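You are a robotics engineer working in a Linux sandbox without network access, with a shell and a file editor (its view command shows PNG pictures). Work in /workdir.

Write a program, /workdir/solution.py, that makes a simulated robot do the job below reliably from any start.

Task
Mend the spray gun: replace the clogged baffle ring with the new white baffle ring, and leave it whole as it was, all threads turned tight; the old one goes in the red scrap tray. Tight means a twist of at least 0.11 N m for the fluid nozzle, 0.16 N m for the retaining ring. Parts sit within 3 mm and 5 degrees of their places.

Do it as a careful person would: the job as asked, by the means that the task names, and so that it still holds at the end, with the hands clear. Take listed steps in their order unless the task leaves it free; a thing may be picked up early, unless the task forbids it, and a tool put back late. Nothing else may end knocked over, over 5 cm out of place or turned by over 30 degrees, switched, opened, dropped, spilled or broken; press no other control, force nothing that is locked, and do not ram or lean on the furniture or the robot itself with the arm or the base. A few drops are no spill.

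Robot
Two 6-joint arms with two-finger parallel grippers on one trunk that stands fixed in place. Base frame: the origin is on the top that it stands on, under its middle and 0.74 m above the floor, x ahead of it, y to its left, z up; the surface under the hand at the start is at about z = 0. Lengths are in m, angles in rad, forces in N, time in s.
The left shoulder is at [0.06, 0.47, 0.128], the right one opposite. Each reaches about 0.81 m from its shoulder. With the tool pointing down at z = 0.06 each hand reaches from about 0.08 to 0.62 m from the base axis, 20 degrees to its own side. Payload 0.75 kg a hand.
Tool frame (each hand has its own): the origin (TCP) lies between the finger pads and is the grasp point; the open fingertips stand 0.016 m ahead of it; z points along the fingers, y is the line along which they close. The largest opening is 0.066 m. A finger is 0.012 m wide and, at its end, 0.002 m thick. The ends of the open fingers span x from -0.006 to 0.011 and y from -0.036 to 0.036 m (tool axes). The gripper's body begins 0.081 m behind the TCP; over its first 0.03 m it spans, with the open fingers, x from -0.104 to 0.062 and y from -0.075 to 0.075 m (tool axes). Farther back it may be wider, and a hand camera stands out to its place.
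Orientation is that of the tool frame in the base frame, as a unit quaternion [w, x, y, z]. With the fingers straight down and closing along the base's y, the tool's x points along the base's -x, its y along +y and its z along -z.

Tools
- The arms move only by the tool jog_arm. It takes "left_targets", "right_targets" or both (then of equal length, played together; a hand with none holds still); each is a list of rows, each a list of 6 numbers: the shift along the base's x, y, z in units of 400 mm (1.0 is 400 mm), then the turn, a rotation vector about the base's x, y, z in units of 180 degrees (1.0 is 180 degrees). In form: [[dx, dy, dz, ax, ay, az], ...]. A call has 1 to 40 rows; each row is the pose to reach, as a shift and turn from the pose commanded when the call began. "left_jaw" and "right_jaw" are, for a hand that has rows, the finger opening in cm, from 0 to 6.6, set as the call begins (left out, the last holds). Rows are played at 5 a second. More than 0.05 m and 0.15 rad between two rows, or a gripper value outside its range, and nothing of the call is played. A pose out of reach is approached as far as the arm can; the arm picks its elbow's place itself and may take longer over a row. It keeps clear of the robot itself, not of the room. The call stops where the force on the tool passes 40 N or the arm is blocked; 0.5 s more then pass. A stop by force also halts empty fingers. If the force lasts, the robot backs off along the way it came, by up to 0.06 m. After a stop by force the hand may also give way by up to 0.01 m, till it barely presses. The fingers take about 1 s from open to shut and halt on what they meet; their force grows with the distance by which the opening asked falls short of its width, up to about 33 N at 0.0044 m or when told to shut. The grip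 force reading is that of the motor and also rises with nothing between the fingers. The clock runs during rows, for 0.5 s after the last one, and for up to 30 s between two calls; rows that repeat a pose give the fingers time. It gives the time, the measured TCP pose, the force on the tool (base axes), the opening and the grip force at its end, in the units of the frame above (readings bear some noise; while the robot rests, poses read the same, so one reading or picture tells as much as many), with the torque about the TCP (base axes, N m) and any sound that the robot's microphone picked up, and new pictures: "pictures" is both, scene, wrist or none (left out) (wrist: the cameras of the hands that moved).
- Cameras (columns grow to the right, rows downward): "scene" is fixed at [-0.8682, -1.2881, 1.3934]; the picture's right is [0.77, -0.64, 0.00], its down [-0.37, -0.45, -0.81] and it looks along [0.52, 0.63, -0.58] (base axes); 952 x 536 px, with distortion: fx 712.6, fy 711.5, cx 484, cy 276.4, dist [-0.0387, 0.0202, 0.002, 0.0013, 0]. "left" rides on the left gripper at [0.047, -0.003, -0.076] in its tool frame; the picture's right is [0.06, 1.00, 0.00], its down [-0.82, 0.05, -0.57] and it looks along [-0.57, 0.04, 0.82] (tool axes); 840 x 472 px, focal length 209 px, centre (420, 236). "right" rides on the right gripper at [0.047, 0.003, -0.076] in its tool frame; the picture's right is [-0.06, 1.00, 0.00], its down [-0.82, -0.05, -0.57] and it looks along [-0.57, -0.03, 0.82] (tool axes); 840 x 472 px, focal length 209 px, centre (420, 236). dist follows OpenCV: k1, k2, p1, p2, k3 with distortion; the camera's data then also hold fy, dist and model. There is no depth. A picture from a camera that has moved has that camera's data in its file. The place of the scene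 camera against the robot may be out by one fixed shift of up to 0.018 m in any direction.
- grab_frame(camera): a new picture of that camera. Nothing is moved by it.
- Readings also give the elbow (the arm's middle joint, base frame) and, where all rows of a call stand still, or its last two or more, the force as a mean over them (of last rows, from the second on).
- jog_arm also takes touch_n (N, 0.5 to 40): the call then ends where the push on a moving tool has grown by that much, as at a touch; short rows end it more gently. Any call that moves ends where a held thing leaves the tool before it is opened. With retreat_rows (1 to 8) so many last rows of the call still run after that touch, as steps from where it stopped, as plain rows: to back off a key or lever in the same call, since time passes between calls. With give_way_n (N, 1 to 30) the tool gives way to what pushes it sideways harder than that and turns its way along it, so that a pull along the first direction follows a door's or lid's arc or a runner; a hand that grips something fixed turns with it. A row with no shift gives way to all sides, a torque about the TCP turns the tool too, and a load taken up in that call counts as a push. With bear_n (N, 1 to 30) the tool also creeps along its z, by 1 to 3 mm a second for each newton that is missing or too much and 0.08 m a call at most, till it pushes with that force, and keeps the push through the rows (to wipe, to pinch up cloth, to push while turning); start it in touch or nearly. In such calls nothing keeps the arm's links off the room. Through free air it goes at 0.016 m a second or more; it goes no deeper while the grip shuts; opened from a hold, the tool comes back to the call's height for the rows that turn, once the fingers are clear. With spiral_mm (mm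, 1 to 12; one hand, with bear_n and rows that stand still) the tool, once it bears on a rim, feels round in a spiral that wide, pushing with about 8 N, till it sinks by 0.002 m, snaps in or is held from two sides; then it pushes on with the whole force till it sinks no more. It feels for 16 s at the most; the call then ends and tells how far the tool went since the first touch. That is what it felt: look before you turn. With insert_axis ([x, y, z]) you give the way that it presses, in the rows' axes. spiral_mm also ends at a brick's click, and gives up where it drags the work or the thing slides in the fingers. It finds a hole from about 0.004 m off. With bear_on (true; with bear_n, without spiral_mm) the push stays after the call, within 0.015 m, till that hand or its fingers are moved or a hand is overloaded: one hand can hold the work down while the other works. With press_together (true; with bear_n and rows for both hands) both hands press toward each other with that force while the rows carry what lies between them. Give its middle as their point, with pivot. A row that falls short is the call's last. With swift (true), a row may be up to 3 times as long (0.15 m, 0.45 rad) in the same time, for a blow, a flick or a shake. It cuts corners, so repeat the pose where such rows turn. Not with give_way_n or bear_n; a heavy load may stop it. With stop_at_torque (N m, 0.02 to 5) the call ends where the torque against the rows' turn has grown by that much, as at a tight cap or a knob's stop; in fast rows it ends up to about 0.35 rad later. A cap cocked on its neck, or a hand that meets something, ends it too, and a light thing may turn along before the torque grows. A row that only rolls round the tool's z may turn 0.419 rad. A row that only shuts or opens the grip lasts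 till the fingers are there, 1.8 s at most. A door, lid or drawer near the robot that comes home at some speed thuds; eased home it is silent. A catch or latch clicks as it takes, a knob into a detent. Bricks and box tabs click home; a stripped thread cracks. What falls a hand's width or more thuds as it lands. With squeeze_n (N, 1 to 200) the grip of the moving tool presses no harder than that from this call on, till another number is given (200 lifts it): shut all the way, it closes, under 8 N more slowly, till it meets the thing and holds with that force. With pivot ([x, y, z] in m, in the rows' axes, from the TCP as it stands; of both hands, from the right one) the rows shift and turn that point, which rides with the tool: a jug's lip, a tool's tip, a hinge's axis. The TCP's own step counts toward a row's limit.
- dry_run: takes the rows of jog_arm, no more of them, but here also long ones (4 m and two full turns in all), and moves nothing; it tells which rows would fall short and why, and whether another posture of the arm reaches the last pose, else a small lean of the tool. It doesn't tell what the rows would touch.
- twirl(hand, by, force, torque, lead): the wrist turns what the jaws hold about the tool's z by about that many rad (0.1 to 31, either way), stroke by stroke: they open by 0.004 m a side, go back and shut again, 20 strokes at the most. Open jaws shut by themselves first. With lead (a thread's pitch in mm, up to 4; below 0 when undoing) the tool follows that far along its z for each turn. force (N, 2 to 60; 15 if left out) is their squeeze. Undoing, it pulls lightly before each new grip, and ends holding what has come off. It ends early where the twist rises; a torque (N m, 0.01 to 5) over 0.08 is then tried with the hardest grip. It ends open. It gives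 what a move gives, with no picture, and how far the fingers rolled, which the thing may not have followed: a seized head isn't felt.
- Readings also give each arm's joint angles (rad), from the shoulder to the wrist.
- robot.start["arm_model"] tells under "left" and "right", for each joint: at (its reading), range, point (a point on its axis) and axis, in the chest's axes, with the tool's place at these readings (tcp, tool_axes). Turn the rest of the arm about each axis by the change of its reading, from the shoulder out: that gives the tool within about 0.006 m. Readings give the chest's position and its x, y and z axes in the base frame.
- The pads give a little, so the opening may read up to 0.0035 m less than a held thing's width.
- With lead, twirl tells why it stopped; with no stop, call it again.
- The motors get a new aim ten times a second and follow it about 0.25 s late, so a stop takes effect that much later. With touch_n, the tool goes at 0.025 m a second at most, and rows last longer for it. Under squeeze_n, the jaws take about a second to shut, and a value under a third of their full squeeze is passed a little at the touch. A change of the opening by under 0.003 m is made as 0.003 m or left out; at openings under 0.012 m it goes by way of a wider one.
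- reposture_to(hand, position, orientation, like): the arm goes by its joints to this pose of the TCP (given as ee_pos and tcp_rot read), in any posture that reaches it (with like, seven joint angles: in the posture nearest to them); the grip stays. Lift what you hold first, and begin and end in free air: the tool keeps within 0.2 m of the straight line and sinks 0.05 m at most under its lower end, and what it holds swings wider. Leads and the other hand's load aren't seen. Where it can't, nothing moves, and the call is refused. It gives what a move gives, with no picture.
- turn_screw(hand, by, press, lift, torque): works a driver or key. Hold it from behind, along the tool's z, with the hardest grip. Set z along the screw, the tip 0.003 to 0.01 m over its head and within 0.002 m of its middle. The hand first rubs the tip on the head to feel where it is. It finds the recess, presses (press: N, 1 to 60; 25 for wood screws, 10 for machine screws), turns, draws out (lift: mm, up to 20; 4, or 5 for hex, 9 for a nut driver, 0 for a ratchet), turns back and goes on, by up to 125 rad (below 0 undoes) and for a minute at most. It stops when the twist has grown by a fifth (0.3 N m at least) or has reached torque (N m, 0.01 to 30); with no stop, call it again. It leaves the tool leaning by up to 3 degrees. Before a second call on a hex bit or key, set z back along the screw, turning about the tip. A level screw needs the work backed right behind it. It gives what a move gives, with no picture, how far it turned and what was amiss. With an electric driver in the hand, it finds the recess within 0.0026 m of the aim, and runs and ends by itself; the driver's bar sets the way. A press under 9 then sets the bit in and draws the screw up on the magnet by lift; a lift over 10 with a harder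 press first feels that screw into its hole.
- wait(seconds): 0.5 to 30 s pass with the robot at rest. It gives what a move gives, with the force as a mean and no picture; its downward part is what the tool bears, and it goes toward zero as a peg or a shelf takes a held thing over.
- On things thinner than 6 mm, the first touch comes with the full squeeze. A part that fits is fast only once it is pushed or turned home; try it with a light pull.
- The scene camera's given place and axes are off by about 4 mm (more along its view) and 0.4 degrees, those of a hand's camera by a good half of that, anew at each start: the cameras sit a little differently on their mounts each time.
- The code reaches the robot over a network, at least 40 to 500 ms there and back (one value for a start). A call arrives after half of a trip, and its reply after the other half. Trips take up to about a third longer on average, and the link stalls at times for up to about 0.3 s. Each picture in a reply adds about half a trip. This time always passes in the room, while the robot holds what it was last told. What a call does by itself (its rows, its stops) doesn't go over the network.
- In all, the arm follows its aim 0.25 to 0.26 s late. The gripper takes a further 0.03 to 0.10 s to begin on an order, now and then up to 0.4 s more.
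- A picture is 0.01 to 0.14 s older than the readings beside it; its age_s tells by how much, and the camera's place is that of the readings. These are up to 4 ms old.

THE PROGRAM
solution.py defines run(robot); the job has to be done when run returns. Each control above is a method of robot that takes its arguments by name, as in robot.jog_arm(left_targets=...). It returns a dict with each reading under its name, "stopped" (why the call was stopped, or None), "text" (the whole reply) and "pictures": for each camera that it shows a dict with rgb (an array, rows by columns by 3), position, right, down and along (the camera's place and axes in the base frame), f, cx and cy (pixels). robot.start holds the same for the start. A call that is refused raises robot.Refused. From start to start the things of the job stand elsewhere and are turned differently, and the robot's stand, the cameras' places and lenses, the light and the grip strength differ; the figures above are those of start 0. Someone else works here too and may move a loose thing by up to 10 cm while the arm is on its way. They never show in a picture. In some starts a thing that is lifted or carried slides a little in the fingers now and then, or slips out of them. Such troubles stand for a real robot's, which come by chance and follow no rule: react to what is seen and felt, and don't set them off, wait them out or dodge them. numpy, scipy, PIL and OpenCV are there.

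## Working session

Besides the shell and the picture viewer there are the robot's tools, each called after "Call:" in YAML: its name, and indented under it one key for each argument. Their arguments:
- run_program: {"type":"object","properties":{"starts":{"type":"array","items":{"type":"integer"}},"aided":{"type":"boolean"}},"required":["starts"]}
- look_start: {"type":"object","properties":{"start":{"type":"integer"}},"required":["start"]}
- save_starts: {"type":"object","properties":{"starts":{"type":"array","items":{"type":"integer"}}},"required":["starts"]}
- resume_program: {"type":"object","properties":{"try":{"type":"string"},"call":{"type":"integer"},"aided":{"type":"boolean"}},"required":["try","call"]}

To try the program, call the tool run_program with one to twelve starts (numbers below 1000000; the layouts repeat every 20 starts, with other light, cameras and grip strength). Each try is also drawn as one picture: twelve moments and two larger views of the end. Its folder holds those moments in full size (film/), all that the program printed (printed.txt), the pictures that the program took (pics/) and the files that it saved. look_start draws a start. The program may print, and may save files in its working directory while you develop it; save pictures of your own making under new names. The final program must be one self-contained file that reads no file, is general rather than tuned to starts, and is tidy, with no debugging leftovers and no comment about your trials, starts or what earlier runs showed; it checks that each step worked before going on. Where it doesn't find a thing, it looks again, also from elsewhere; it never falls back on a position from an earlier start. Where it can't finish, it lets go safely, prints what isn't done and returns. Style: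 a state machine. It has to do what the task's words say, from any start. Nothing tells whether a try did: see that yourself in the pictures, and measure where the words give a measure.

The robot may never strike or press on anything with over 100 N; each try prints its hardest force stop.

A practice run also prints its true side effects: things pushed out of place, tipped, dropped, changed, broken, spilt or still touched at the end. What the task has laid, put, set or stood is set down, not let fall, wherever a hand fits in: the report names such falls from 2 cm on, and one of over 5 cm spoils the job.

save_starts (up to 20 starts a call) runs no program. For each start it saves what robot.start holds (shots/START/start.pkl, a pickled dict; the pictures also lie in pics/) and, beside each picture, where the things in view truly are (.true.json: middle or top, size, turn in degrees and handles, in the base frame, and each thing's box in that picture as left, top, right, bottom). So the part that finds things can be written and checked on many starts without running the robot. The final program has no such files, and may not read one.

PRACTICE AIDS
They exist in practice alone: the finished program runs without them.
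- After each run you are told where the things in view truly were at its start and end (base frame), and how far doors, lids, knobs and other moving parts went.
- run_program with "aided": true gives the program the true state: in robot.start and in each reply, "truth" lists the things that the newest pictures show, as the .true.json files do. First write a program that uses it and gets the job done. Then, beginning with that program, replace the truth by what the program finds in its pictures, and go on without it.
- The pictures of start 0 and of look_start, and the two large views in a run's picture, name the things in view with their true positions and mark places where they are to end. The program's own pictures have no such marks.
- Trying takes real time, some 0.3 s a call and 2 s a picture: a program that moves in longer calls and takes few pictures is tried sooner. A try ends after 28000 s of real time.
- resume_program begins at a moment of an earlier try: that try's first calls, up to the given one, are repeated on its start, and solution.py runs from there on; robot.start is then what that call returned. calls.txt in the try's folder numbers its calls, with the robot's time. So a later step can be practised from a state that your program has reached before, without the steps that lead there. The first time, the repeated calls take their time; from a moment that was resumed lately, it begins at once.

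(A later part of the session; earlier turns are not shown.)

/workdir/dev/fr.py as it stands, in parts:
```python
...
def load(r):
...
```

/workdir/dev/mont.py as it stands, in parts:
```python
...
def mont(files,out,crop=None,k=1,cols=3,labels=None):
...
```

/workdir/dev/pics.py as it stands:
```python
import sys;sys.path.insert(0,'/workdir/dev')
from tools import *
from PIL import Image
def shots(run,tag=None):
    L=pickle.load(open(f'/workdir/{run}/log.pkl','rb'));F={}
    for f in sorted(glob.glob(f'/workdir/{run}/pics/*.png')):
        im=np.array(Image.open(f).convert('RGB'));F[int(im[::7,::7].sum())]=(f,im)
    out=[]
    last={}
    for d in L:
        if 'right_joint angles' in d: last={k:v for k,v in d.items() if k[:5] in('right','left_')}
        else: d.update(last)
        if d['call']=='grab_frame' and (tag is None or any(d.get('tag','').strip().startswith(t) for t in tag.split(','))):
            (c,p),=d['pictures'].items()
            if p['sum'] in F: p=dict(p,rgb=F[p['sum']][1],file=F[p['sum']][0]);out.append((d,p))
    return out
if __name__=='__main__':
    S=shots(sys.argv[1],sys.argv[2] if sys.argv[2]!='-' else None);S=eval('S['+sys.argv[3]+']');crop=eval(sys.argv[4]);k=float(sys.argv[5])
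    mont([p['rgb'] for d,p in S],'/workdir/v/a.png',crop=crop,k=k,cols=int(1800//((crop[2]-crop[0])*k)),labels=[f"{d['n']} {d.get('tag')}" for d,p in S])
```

Call:
run_program:
  starts: [5000,5002,5004,5006,5009,5012,5013,5014,5015,5016,5017,5018]

```text
start 5000: the program ran to its end; ended at 1702 s after 935 calls; force stops 0; side effects: none; picture: runs/063_start5000/film.png
truly, at the start (base frame, m): spray gun vice middle [0.284, -0.025, 0.083], turned -116.0 degrees; white baffle ring middle [0.305, -0.216, 0.019], turned -106.0 degrees; brass air cap middle [0.266, -0.078, 0.173], turned -116.0 degrees; fluid nozzle middle [0.266, -0.078, 0.167], turned -116.0 degrees; retaining ring middle [0.266, -0.078, 0.149], turned -116.0 degrees; red scrap tray inside top [0.231, 0.232, 0.004], turned -95.0 degrees; red scrap tray middle [0.231, 0.232, 0.014], turned -95.0 degrees; gun parts board middle [0.266, -0.283, 0.011], turned -106.0 degrees; spray gun leaflet middle [0.531, -0.085, 0.133], turned -92.0 degrees
truly, at the end (base frame, m): spray gun vice middle [0.283, -0.026, 0.083], turned -116.0 degrees; brass air cap middle [0.265, -0.078, 0.172], turned -116.0 degrees; retaining ring middle [0.265, -0.078, 0.149], turned -84.0 degrees; clogged baffle ring middle [0.232, 0.231, 0.009], turned -86.0 degrees; red scrap tray inside top [0.231, 0.232, 0.004], turned -95.0 degrees; gun parts board middle [0.266, -0.282, 0.011], turned -106.0 degrees; red scrap tray middle [0.231, 0.232, 0.014], turned -95.0 degrees; first print browser page middle [0.312, -0.742, 0.553], turned to -44.0 degrees (shut -55.0, open 55.0)
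truly, parts that move: first print browser page turns from -55 (shut) to 55 (open) degrees: -44 at the start, -44 to -44 on the way, -44 at the end
The spray gun is mended.

start 5002: the program ran to its end; ended at 1731 s after 1012 calls; force stops 0; side effects: none; picture: runs/063_start5002/film.png
truly, at the start (base frame, m): spray gun vice middle [0.15, -0.024, 0.083], turned -106.0 degrees; white baffle ring middle [0.266, -0.195, 0.019], turned -92.0 degrees; brass air cap middle [0.142, -0.079, 0.173], turned -106.0 degrees; retaining ring middle [0.142, -0.079, 0.149], turned -106.0 degrees; red scrap tray inside top [0.276, 0.223, 0.004], turned -129.0 degrees; red scrap tray middle [0.276, 0.223, 0.014], turned -129.0 degrees; gun parts board middle [0.243, -0.269, 0.011], turned -92.0 degrees; spray gun leaflet middle [0.492, -0.142, 0.133], turned -103.0 degrees
truly, at the end (base frame, m): spray gun vice middle [0.15, -0.024, 0.083], turned -106.0 degrees; brass air cap middle [0.141, -0.079, 0.172], turned -106.0 degrees; retaining ring middle [0.141, -0.079, 0.149], turned -54.0 degrees; clogged baffle ring middle [0.276, 0.223, 0.009], turned 59.0 degrees; red scrap tray inside top [0.276, 0.223, 0.004], turned -129.0 degrees; gun parts board middle [0.242, -0.269, 0.011], turned -92.0 degrees; red scrap tray middle [0.276, 0.223, 0.014], turned -129.0 degrees; spray gun leaflet middle [0.492, -0.142, 0.133], turned -103.0 degrees
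The spray gun is mended.

start 5004: the program ran to its end; ended at 1437 s after 964 calls; force stops 0; side effects: none; picture: runs/063_start5004/film.png
truly, at the start (base frame, m): spray gun vice middle [0.19, 0.004, 0.083], turned -85.0 degrees; white baffle ring middle [0.267, -0.162, 0.019], turned -73.0 degrees; brass air cap middle [0.201, -0.05, 0.173], turned -85.0 degrees; fluid nozzle middle [0.201, -0.05, 0.167], turned -85.0 degrees; retaining ring middle [0.201, -0.05, 0.149], turned -85.0 degrees; red scrap tray inside top [0.229, 0.269, 0.004], turned -67.0 degrees; spray gun leaflet middle [0.511, -0.049, 0.133], turned -84.0 degrees; gun parts board middle [0.269, -0.24, 0.011], turned -73.0 degrees; red scrap tray middle [0.229, 0.269, 0.014], turned -67.0 degrees
truly, at the end (base frame, m): spray gun vice middle [0.19, 0.003, 0.083], turned -86.0 degrees; brass air cap middle [0.201, -0.052, 0.172], turned -85.0 degrees; retaining ring middle [0.201, -0.051, 0.149], turned -61.0 degrees; clogged baffle ring middle [0.23, 0.268, 0.009], turned -41.0 degrees; red scrap tray inside top [0.229, 0.269, 0.004], turned -67.0 degrees; red scrap tray middle [0.229, 0.269, 0.014], turned -67.0 degrees; gun parts board middle [0.269, -0.24, 0.011], turned -73.0 degrees; first print browser page middle [0.313, -0.692, 0.553], turned to -44.0 degrees (shut -55.0, open 55.0); second print browser page middle [0.296, -0.757, 0.553], turned to -36.0 degrees (shut -55.0, open 55.0)
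truly, parts that move: first print browser page turns from -55 (shut) to 55 (open) degrees: -44 at the start, -44 to -44 on the way, -44 at the end; second print browser page turns from -55 (shut) to 55 (open) degrees: -36 at the start, -36 to -36 on the way, -36 at the end
The spray gun is mended.

start 5006: the program ran to its end; ended at 1721 s after 954 calls; force stops 0; side effects: none; picture: runs/063_start5006/film.png
truly, at the start (base frame, m): spray gun vice middle [0.27, 0.072, 0.083], turned -104.0 degrees; white baffle ring middle [0.322, -0.11, 0.019], turned -104.0 degrees; brass air cap middle [0.264, 0.016, 0.173], turned -104.0 degrees; retaining ring middle [0.264, 0.016, 0.149], turned -104.0 degrees; red scrap tray inside top [0.264, 0.339, 0.004], turned -72.0 degrees; first print browser page middle [0.363, -0.642, 0.553], turned to -44.0 degrees (shut -55.0, open 55.0); spray gun leaflet middle [0.517, 0.127, 0.133], turned -81.0 degrees; red scrap tray middle [0.264, 0.339, 0.014], turned -72.0 degrees; second print browser page middle [0.346, -0.707, 0.553], turned to -36.0 degrees (shut -55.0, open 55.0); gun parts board middle [0.285, -0.178, 0.011], turned -104.0 degrees
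truly, at the end (base frame, m): spray gun vice middle [0.269, 0.072, 0.083], turned -104.0 degrees; brass air cap middle [0.263, 0.017, 0.172], turned -105.0 degrees; retaining ring middle [0.263, 0.017, 0.149], turned -79.0 degrees; clogged baffle ring middle [0.263, 0.338, 0.009], turned 106.0 degrees; red scrap tray inside top [0.264, 0.339, 0.004], turned -72.0 degrees; red scrap tray middle [0.264, 0.339, 0.014], turned -72.0 degrees; first print browser page middle [0.363, -0.642, 0.553], turned to -44.0 degrees (shut -55.0, open 55.0); gun parts board middle [0.285, -0.178, 0.011], turned -104.0 degrees; second print browser page middle [0.346, -0.707, 0.553], turned to -36.0 degrees (shut -55.0, open 55.0); spray gun leaflet middle [0.517, 0.127, 0.133], turned -81.0 degrees
truly, parts that move: first print browser page turns from -55 (shut) to 55 (open) degrees: -44 at the start, -44 to -44 on the way, -44 at the end; second print browser page turns from -55 (shut) to 55 (open) degrees: -36 at the start, -36 to -36 on the way, -36 at the end
The spray gun is mended.

start 5009: the program ran to its end; ended at 1569 s after 1042 calls; force stops 0; side effects: none; picture: runs/063_start5009/film.png
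truly, at the start (base frame, m): spray gun vice middle [0.196, 0.033, 0.083], turned -83.0 degrees; white baffle ring middle [0.27, -0.223, 0.019], turned -99.0 degrees; brass air cap middle [0.21, -0.021, 0.173], turned -83.0 degrees; fluid nozzle middle [0.21, -0.021, 0.167], turned -83.0 degrees; retaining ring middle [0.21, -0.021, 0.149], turned -83.0 degrees; red scrap tray inside top [0.232, 0.271, 0.004], turned -106.0 degrees; spray gun leaflet middle [0.496, -0.059, 0.133], turned -97.0 degrees; red scrap tray middle [0.232, 0.271, 0.014], turned -106.0 degrees; gun parts board middle [0.238, -0.293, 0.011], turned -99.0 degrees
truly, at the end (base frame, m): spray gun vice middle [0.197, 0.032, 0.083], turned -83.0 degrees; brass air cap middle [0.21, -0.021, 0.172], turned -83.0 degrees; retaining ring middle [0.21, -0.021, 0.149], turned 146.0 degrees; clogged baffle ring middle [0.231, 0.27, 0.009], turned 90.0 degrees; red scrap tray inside top [0.232, 0.271, 0.004], turned -106.0 degrees; gun parts board middle [0.239, -0.293, 0.011], turned -99.0 degrees; red scrap tray middle [0.232, 0.271, 0.014], turned -106.0 degrees
Setback: the right arm was stopped: stopped in row 12 (right hand): the held thing left the tool; the commanded pose is now the measured one
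The spray gun is mended.

start 5012: the program ran to its end; ended at 1611 s after 1043 calls; force stops 0; side effects: none; picture: runs/063_start5012/film.png
truly, at the start (base frame, m): spray gun vice middle [0.279, -0.021, 0.083], turned -114.0 degrees; white baffle ring middle [0.345, -0.273, 0.019], turned -125.0 degrees; brass air cap middle [0.263, -0.074, 0.173], turned -114.0 degrees; fluid nozzle middle [0.263, -0.074, 0.167], turned -114.0 degrees; retaining ring middle [0.263, -0.074, 0.149], turned -114.0 degrees; red scrap tray inside top [0.342, 0.198, 0.004], turned -85.0 degrees; spray gun leaflet middle [0.565, -0.176, 0.133], turned -90.0 degrees; gun parts board middle [0.285, -0.323, 0.011], turned -125.0 degrees; red scrap tray middle [0.342, 0.198, 0.014], turned -85.0 degrees
truly, at the end (base frame, m): spray gun vice middle [0.279, -0.021, 0.083], turned -114.0 degrees; brass air cap middle [0.263, -0.074, 0.172], turned -113.0 degrees; retaining ring middle [0.263, -0.074, 0.149], turned 114.0 degrees; clogged baffle ring middle [0.342, 0.198, 0.009], turned 96.0 degrees; red scrap tray inside top [0.342, 0.198, 0.004], turned -85.0 degrees; gun parts board middle [0.285, -0.323, 0.011], turned -125.0 degrees; red scrap tray middle [0.342, 0.198, 0.014], turned -85.0 degrees; spray gun leaflet middle [0.565, -0.176, 0.133], turned -90.0 degrees
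The spray gun is mended.

start 5013: the program ran to its end; ended at 1561 s after 1004 calls; force stops 0; side effects: none; picture: runs/063_start5013/film.png
truly, at the start (base frame, m): spray gun vice middle [0.205, -0.025, 0.083], turned -102.0 degrees; white baffle ring middle [0.32, -0.22, 0.019], turned -90.0 degrees; brass air cap middle [0.2, -0.08, 0.173], turned -102.0 degrees; fluid nozzle middle [0.2, -0.08, 0.167], turned -102.0 degrees; retaining ring middle [0.2, -0.08, 0.149], turned -102.0 degrees; red scrap tray inside top [0.258, 0.225, 0.004], turned -113.0 degrees; gun parts board middle [0.3, -0.295, 0.011], turned -90.0 degrees; red scrap tray middle [0.258, 0.225, 0.014], turned -113.0 degrees; spray gun leaflet middle [0.524, -0.022, 0.133], turned -76.0 degrees
truly, at the end (base frame, m): spray gun vice middle [0.205, -0.026, 0.083], turned -103.0 degrees; brass air cap middle [0.2, -0.082, 0.172], turned 77.0 degrees; retaining ring middle [0.2, -0.082, 0.149], turned -66.0 degrees; clogged baffle ring middle [0.258, 0.224, 0.009], turned 90.0 degrees; red scrap tray inside top [0.258, 0.225, 0.004], turned -113.0 degrees; gun parts board middle [0.3, -0.295, 0.011], turned -90.0 degrees; red scrap tray middle [0.258, 0.225, 0.014], turned -113.0 degrees; first print browser page middle [0.362, -0.742, 0.553], turned to -44.0 degrees (shut -55.0, open 55.0)
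truly, parts that move: first print browser page turns from -55 (shut) to 55 (open) degrees: -44 at the start, -44 to -44 on the way, -44 at the end
The spray gun is mended.

start 5014: the program ran to its end; ended at 1489 s after 1011 calls; force stops 0; side effects: none; picture: runs/063_start5014/film.png
truly, at the start (base frame, m): spray gun vice middle [0.229, -0.06, 0.083], turned -53.0 degrees; white baffle ring middle [0.32, -0.22, 0.019], turned -90.0 degrees; brass air cap middle [0.267, -0.1, 0.173], turned -53.0 degrees; fluid nozzle middle [0.267, -0.1, 0.167], turned -53.0 degrees; retaining ring middle [0.267, -0.1, 0.149], turned -53.0 degrees; red scrap tray inside top [0.279, 0.224, 0.004], turned -83.0 degrees; gun parts board middle [0.3, -0.295, 0.011], turned -90.0 degrees; spray gun leaflet middle [0.517, -0.115, 0.133], turned -79.0 degrees; red scrap tray middle [0.279, 0.224, 0.014], turned -83.0 degrees
truly, at the end (base frame, m): spray gun vice middle [0.228, -0.062, 0.083], turned -54.0 degrees; brass air cap middle [0.266, -0.102, 0.172], turned -53.0 degrees; fluid nozzle middle [0.267, -0.102, 0.167], turned -3.0 degrees; retaining ring middle [0.267, -0.102, 0.149], turned 9.0 degrees; clogged baffle ring middle [0.279, 0.223, 0.009], turned 68.0 degrees; red scrap tray inside top [0.279, 0.224, 0.004], turned -83.0 degrees; gun parts board middle [0.3, -0.295, 0.011], turned -90.0 degrees; red scrap tray middle [0.279, 0.224, 0.014], turned -83.0 degrees; first print browser page middle [0.362, -0.742, 0.553], turned to -44.0 degrees (shut -55.0, open 55.0)
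truly, parts that move: first print browser page turns from -55 (shut) to 55 (open) degrees: -44 at the start, -44 to -44 on the way, -44 at the end
The spray gun is mended.

start 5015: the program ran to its end; ended at 2047 s after 1214 calls; force stops 0; side effects: none; picture: runs/063_start5015/film.png
truly, at the start (base frame, m): spray gun vice middle [0.265, 0.096, 0.083], turned -142.0 degrees; white baffle ring middle [0.336, -0.159, 0.019], turned -94.0 degrees; brass air cap middle [0.226, 0.057, 0.173], turned -142.0 degrees; fluid nozzle middle [0.226, 0.057, 0.167], turned -142.0 degrees; retaining ring middle [0.226, 0.057, 0.149], turned -142.0 degrees; red scrap tray inside top [0.254, 0.297, 0.004], turned -86.0 degrees; red scrap tray middle [0.254, 0.297, 0.014], turned -86.0 degrees; gun parts board middle [0.311, -0.232, 0.011], turned -94.0 degrees; spray gun leaflet middle [0.562, 0.059, 0.133], turned -92.0 degrees
truly, at the end (base frame, m): spray gun vice middle [0.264, 0.097, 0.083], turned -142.0 degrees; brass air cap middle [0.225, 0.058, 0.172], turned -142.0 degrees; retaining ring middle [0.225, 0.058, 0.149], turned -95.0 degrees; clogged baffle ring middle [0.253, 0.296, 0.009], turned -98.0 degrees; red scrap tray inside top [0.254, 0.297, 0.004], turned -86.0 degrees; red scrap tray middle [0.254, 0.297, 0.014], turned -86.0 degrees; gun parts board middle [0.31, -0.233, 0.011], turned -93.0 degrees; first print browser page middle [0.363, -0.692, 0.553], turned to -44.0 degrees (shut -55.0, open 55.0)
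truly, parts that move: first print browser page turns from -55 (shut) to 55 (open) degrees: -44 at the start, -44 to -44 on the way, -44 at the end
The spray gun is mended.

start 5016: the program ran to its end; ended at 1829 s after 1195 calls; force stops 0; side effects: none; picture: runs/063_start5016/film.png
truly, at the start (base frame, m): spray gun vice middle [0.307, -0.001, 0.083], turned -106.0 degrees; white baffle ring middle [0.355, -0.195, 0.019], turned -106.0 degrees; brass air cap middle [0.299, -0.056, 0.173], turned -106.0 degrees; retaining ring middle [0.299, -0.056, 0.149], turned -106.0 degrees; red scrap tray inside top [0.298, 0.284, 0.004], turned -95.0 degrees; gun parts board middle [0.314, -0.261, 0.011], turned -106.0 degrees; spray gun leaflet middle [0.539, -0.114, 0.133], turned -93.0 degrees; red scrap tray middle [0.298, 0.284, 0.014], turned -95.0 degrees
truly, at the end (base frame, m): spray gun vice middle [0.281, -0.003, 0.083], turned -124.0 degrees; brass air cap middle [0.256, -0.052, 0.172], turned -125.0 degrees; retaining ring middle [0.255, -0.053, 0.149], turned -74.0 degrees; clogged baffle ring middle [0.3, 0.284, 0.009], turned -61.0 degrees; red scrap tray inside top [0.298, 0.284, 0.004], turned -95.0 degrees; red scrap tray middle [0.298, 0.284, 0.014], turned -95.0 degrees; gun parts board middle [0.314, -0.262, 0.011], turned -106.0 degrees; first print browser page middle [0.363, -0.742, 0.553], turned to -44.0 degrees (shut -55.0, open 55.0)
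truly, parts that move: first print browser page turns from -55 (shut) to 55 (open) degrees: -44 at the start, -44 to -44 on the way, -44 at the end
Setback: the right arm was stopped: stopped in row 8 (right hand): the held thing left the tool; the commanded pose is now the measured one
The spray gun is mended.

start 5017: the program ran to its end; ended at 1473 s after 968 calls; force stops 0; side effects: none; picture: runs/063_start5017/film.png
truly, at the start (base frame, m): spray gun vice middle [0.243, 0.0, 0.083], turned -62.0 degrees; white baffle ring middle [0.337, -0.198, 0.019], turned -96.0 degrees; brass air cap middle [0.274, -0.045, 0.173], turned -62.0 degrees; fluid nozzle middle [0.274, -0.045, 0.167], turned -62.0 degrees; retaining ring middle [0.274, -0.045, 0.149], turned -62.0 degrees; red scrap tray inside top [0.286, 0.21, 0.004], turned -83.0 degrees; red scrap tray middle [0.286, 0.21, 0.014], turned -83.0 degrees; spray gun leaflet middle [0.509, -0.115, 0.133], turned -87.0 degrees; gun parts board middle [0.309, -0.271, 0.011], turned -96.0 degrees
truly, at the end (base frame, m): spray gun vice middle [0.243, -0.001, 0.083], turned -63.0 degrees; brass air cap middle [0.275, -0.046, 0.172], turned -62.0 degrees; retaining ring middle [0.274, -0.046, 0.149], turned 170.0 degrees; clogged baffle ring middle [0.288, 0.213, 0.009], turned 29.0 degrees; red scrap tray inside top [0.286, 0.21, 0.004], turned -83.0 degrees; gun parts board middle [0.309, -0.271, 0.011], turned -96.0 degrees; red scrap tray middle [0.286, 0.21, 0.014], turned -83.0 degrees; first print browser page middle [0.362, -0.742, 0.553], turned to -44.0 degrees (shut -55.0, open 55.0); spray gun leaflet middle [0.509, -0.115, 0.133], turned -87.0 degrees
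truly, parts that move: first print browser page turns from -55 (shut) to 55 (open) degrees: -44 at the start, -44 to -44 on the way, -44 at the end
The spray gun is mended.

start 5018: the program ran to its end; ended at 1425 s after 1049 calls; force stops 0; side effects: none; picture: runs/063_start5018/film.png
truly, at the start (base frame, m): spray gun vice middle [0.265, -0.033, 0.083], turned -130.0 degrees; white baffle ring middle [0.279, -0.261, 0.019], turned -102.0 degrees; brass air cap middle [0.235, -0.079, 0.173], turned -130.0 degrees; fluid nozzle middle [0.235, -0.079, 0.167], turned -130.0 degrees; retaining ring middle [0.235, -0.079, 0.149], turned -130.0 degrees; red scrap tray inside top [0.273, 0.189, 0.004], turned -108.0 degrees; gun parts board middle [0.244, -0.33, 0.011], turned -102.0 degrees; spray gun leaflet middle [0.52, -0.009, 0.133], turned -87.0 degrees; red scrap tray middle [0.273, 0.189, 0.014], turned -108.0 degrees
truly, at the end (base frame, m): spray gun vice middle [0.264, -0.034, 0.083], turned -130.0 degrees; brass air cap middle [0.234, -0.08, 0.172], turned -131.0 degrees; retaining ring middle [0.234, -0.08, 0.149], turned -61.0 degrees; clogged baffle ring middle [0.274, 0.188, 0.009], turned -87.0 degrees; red scrap tray inside top [0.273, 0.189, 0.004], turned -108.0 degrees; gun parts board middle [0.244, -0.33, 0.011], turned -102.0 degrees; red scrap tray middle [0.273, 0.189, 0.014], turned -108.0 degrees
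The spray gun is mended.
```

```bash
cd /workdir; ls runs/063_start5016 runs/063_start5016/film; ls runs/063_start5016/pics | wc -l; ls runs/063_start5016/pics | head -4; grep -n 'left the tool\|stopped' runs/063_start5016/calls.txt | head; head -5 runs/063_start5016/calls.txt | cut -c1-250
```

```text
runs/063_start5016:
calls.txt
film
film.png
pics
printed.txt
solution.py

runs/063_start5016/film:
00_0s.png
01_50s.png
02_96s.png
03_185s.png
04_291s.png
05_418s.png
06_644s.png
07_840s.png
08_1047s.png
09_1290s.png
10_1505s.png
11_1829s.png
604
000_left.json
000_left.png
000_right.json
000_right.png
1 0.8 s reposture_to
2 2.6 s jog_arm
3 3.5 s reposture_to
4 5.3 s jog_arm
5 5.3 s grab_frame
```

View /workdir/runs/063_start5016/film.png

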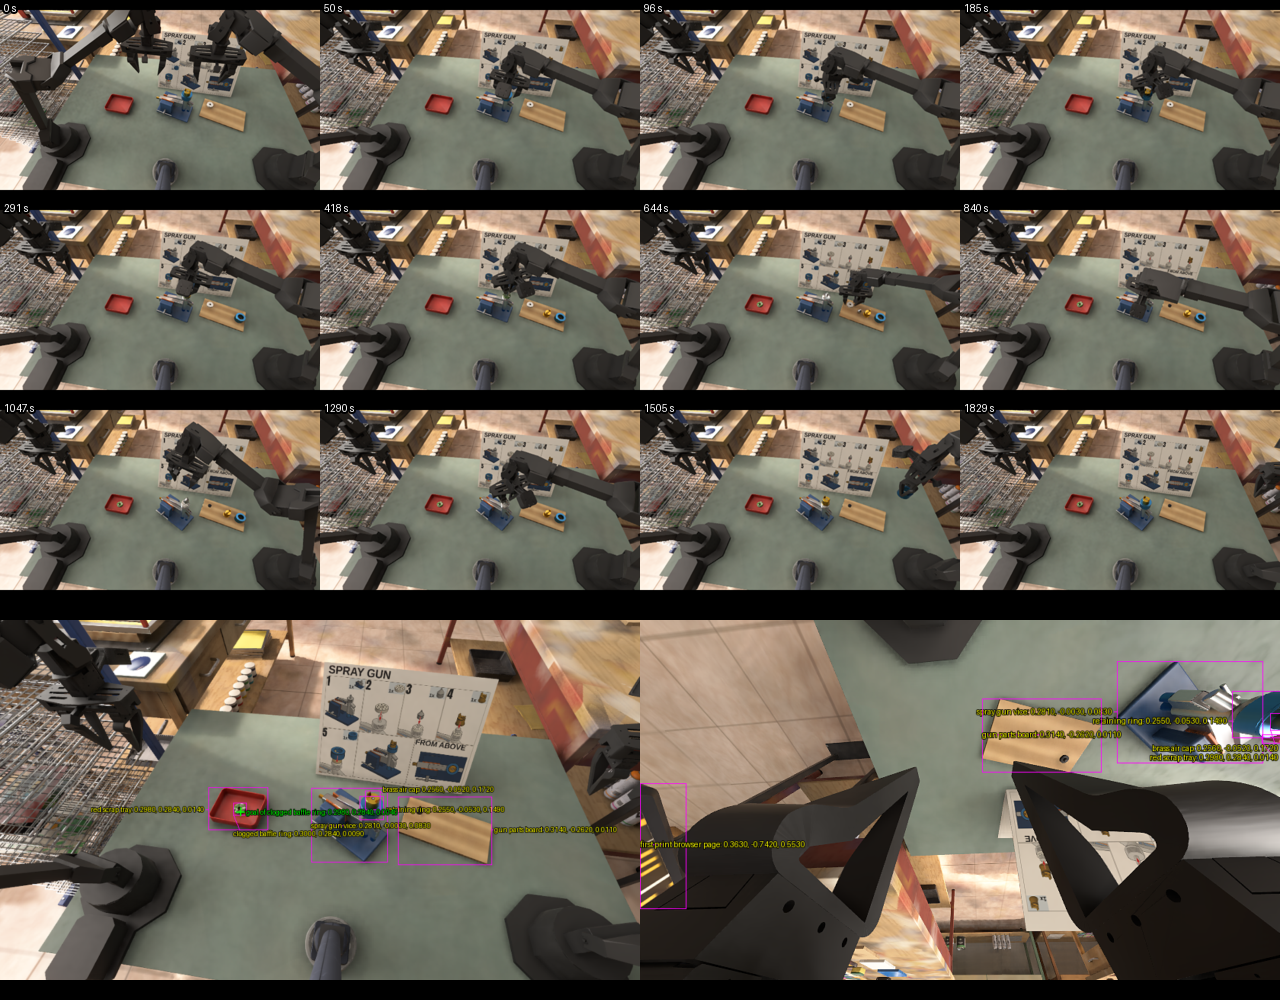

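```bash
cd /workdir; awk '$2>730 && $2<1100' runs/063_start5016/calls.txt | awk '{printf "%s:%s:%s ", $1,$2,substr($4,1,1)}'; echo; ls runs/063_start5016/pics | sed -n '5,12p;598,604p'; cat runs/063_start5016/pics/100_*.json; grep -c grab runs/063_start5016/calls.txt
```

```text
398:730.6:j 399:732.2:j 400:733.8:j 401:735.4:j 402:735.5:g 403:737.3:j 404:738.9:j 405:740.5:j 406:742.1:j 407:744.5:j 408:746.3:j 409:748.3:j 410:751.3:j 411:755.9:j 412:757.5:j 413:757.6:g 414:758.2:g 415:760.8:j 416:762.4:j 417:762.5:g 418:764.0:j 419:765.8:j 420:765.9:g 421:768.2:j 422:769.8:j 423:771.4:j 424:771.5:g 425:773.2:j 426:774.8:j 427:776.4:j 428:778.0:j 429:779.6:j 430:781.2:j 431:781.3:g 432:783.0:j 433:784.6:j 434:784.6:g 435:786.5:j 436:786.7:g 437:788.5:j 438:788.6:g 439:795.2:j 440:795.2:g 441:797.4:j 442:797.5:g 443:804.0:j 444:804.1:g 445:806.0:j 446:806.1:g 447:808.0:j 448:808.0:g 449:810.0:j 450:810.1:g 451:812.1:j 452:812.2:g 453:814.1:j 454:814.2:g 455:820.8:j 456:820.9:g 457:822.8:j 458:822.9:g 459:829.5:j 460:829.6:g 461:831.5:j 462:831.6:g 463:838.1:j 464:838.1:g 465:840.1:j 466:840.1:g 467:846.7:j 468:846.7:g 469:848.6:j 470:850.8:j 471:853.4:j 472:855.0:j 473:857.4:j 474:859.8:j 475:862.2:j 476:863.0:j 477:865.0:j 478:866.7:j 479:867.6:r 480:868.4:j 481:870.3:j 482:872.8:j 483:875.2:j 484:877.0:j 485:877.0:g 486:879.1:j 487:879.2:g 488:879.9:g 489:880.4:g 490:882.4:j 491:890.4:j 492:892.4:j 493:892.5:g 494:892.8:g 495:901.5:j 496:904.3:j 497:906.6:j 498:906.7:g 499:907.0:g 500:917.1:j 501:921.1:j 502:923.5:j 503:923.6:g 504:923.8:g 505:934.2:j 506:941.8:j 507:944.2:j 508:944.3:g 509:944.5:g 510:954.9:j 511:962.3:j 512:964.7:j 513:964.8:g 514:965.0:g 515:974.2:j 516:977.2:j 517:979.6:j 518:979.7:g 519:980.0:g 520:990.0:j 521:993.2:j 522:995.7:j 523:995.8:g 524:996.0:g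 525:1005.6:j 526:1009.0:j 527:1011.6:j 528:1011.7:g 529:1011.9:g 530:1021.9:j 531:1024.3:j 532:1026.5:j 533:1026.6:g 534:1026.8:g 535:1035.7:j 536:1037.4:j 537:1040.4:j 538:1042.0:j 539:1042.1:g 540:1044.0:j 541:1044.2:g 542:1044.7:g 543:1047.1:j 544:1047.2:g 545:1047.7:g 546:1050.5:j 547:1050.6:g 548:1051.1:g 549:1060.4:j 550:1062.2:j 551:1063.8:j 552:1063.9:g 553:1067.1:j 554:1067.2:g 555:1069.0:j 556:1069.1:g 557:1071.5:j 558:1071.6:g 559:1074.0:j 560:1074.1:g 561:1075.9:j 562:1077.5:j 563:1079.9:j 564:1081.7:j 565:1083.7:j 566:1085.6:j 567:1092.0:j 568:1093.7:j 569:1093.8:g 570:1096.8:j 571:1096.9:g 572:1097.2:g 573:1097.9:g 574:1099.7:j 575:1099.8:g 
000_scene.json
000_scene.png
006_right.json
006_right.png
010_right.json
010_right.png
011_right.json
011_right.png
987_right.png
994_right.json
994_right.png
996_right.json
996_right.png
998_right.json
998_right.png
299cat: 'runs/063_start5016/pics/100_*.json': No such file or directory
```

```bash
cd /workdir; ls runs/063_start5016/pics | grep png | awk -F_ '$1>=405 && $1<=560' | tr '\n' ' '; cat > /tmp/m.py <<'E'
import sys;sys.path.insert(0,'/workdir/dev')
from pics import *
r=sys.argv[1];ns=eval(sys.argv[2]);crop=eval(sys.argv[3]);k=float(sys.argv[4])
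F=[f for f in sorted(glob.glob(f'/workdir/runs/{r}/pics/*.png')) if int(f.split('/')[-1].split('_')[0]) in ns]
mont([np.array(Image.open(f).convert('RGB')) for f in F],'/workdir/v/a.png',crop=crop,k=k,cols=int(1800//((crop[2]-crop[0])*k)),labels=[f.split('/')[-1][:-4] for f in F])
E
python3 /tmp/m.py 063_start5016 'range(412,500)' '(270,60,570,360)' 1
```

```text
410_right.png 413_right.png 415_right.png 417_right.png 419_right.png 421_right.png 423_right.png 425_right.png 427_right.png 429_right.png 430_right.png 435_right.png 438_right.png 441_right.png 443_right.png 448_right.png 460_right.png 461_right.png 464_right.png 467_right.png 471_right.png 478_right.png 481_right.png 483_right.png 485_right.png 487_right.png 490_right.png 492_right.png 494_right.png 496_right.png 498_right.png 500_right.png 502_right.png 504_right.png 506_right.png 508_right.png 510_right.png 512_right.png 515_right.png 517_right.png 534_right.png 536_right.png 537_right.png 538_right.png 543_right.png 544_right.png 548_right.png 549_right.png 553_right.png 554_right.png 559_right.png 560_right.png 
```

View /workdir/v/a.png

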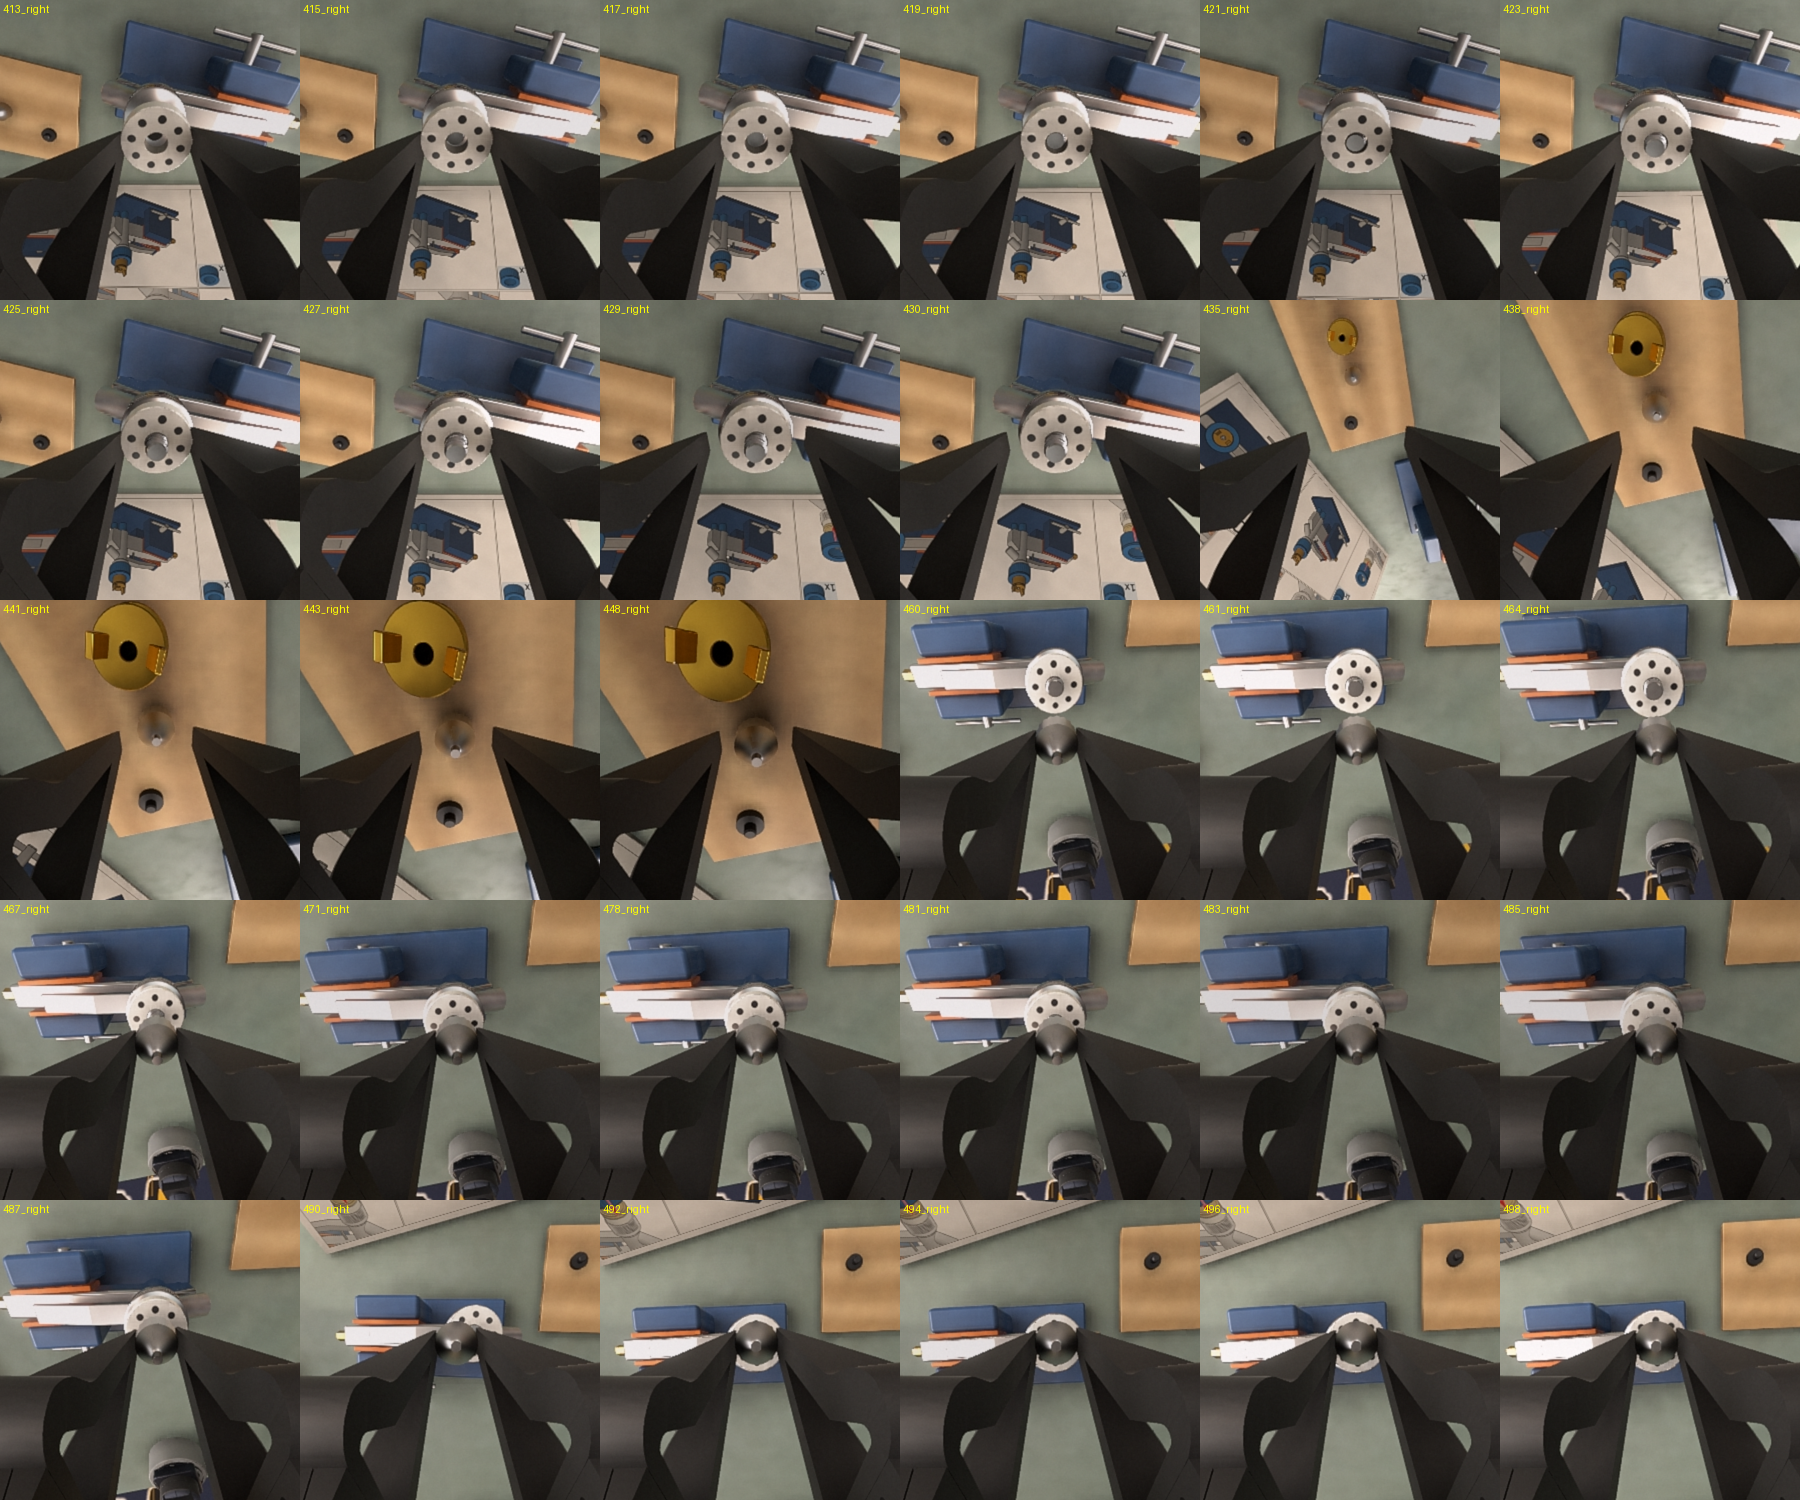

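```bash
cd /workdir; python3 /tmp/m.py 063_start5016 '[485,487,490,500,502,504,506,508,510,512,515,517,534,536,537]' '(240,20,600,330)' 1; cp v/a.png v/b.png;  python3 /tmp/m.py 063_start5016 '[464,478,483,485,487,490,492,517]' '(380,160,480,240)' 4.4; python3 - <<'E'
import json,numpy as np
for n in (478,481,483,485,487,490,492,494,496,498,500,502,504,506,508,510,512,515,517,534):
    j=json.load(open(f'/workdir/runs/063_start5016/pics/{n}_right.json'));print(n,np.round(np.array(j['position'])*1000,1),np.round(j['along'],3),np.round(j['right'],3))
E
```

```text
478 [337.9 -71.7 269.5] [-0.515  0.172 -0.84 ] [-0.317 -0.949 -0.001]
481 [337.6 -71.6 269.2] [-0.518  0.173 -0.838] [-0.316 -0.949 -0.001]
483 [338.  -70.9 265.5] [-0.522  0.165 -0.837] [-0.314 -0.949  0.008]
485 [338.  -71.4 265.2] [-0.52   0.166 -0.838] [-0.32  -0.948  0.011]
487 [337.3 -71.7 262.4] [-0.501  0.173 -0.848] [-0.319 -0.948 -0.005]
490 [296.  -58.6 283.6] [-0.128  0.124 -0.984] [-0.246 -0.965 -0.09 ]
492 [299.4 -62.5 280.6] [-0.13   0.071 -0.989] [-0.308 -0.951 -0.028]
494 [299.  -62.8 278.5] [-0.132  0.067 -0.989] [-0.317 -0.948 -0.022]
496 [299.4 -61.6 274.1] [-0.131  0.07  -0.989] [-0.326 -0.945 -0.024]
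498 [299.3 -60.8 271.2] [-0.135  0.061 -0.989] [-0.322 -0.947 -0.014]
500 [299.2 -60.8 268.4] [-0.128  0.061 -0.99 ] [-0.318 -0.948 -0.018]
502 [299.1 -60.6 268.4] [-0.128  0.06  -0.99 ] [-0.325 -0.946 -0.015]
504 [298.9 -61.9 268.2] [-0.125  0.074 -0.989] [-0.308 -0.951 -0.032]
506 [298.8 -61.8 268.2] [-0.124  0.073 -0.99 ] [-0.31  -0.95  -0.032]
508 [298.6 -62.2 268.2] [-0.123  0.074 -0.99 ] [-0.312 -0.949 -0.033]
510 [298.3 -62.2 268.4] [-0.12   0.073 -0.99 ] [-0.314 -0.949 -0.032]
512 [298.8 -62.3 268.1] [-0.124  0.076 -0.989] [-0.31  -0.95  -0.034]
515 [298.7 -62.2 268.1] [-0.122  0.076 -0.99 ] [-0.314 -0.949 -0.034]
517 [298.7 -62.2 267.8] [-0.123  0.074 -0.99 ] [-0.306 -0.952 -0.033]
534 [346.5 -71.5 277.7] [-0.556  0.168 -0.814] [-0.319 -0.948  0.022]
```

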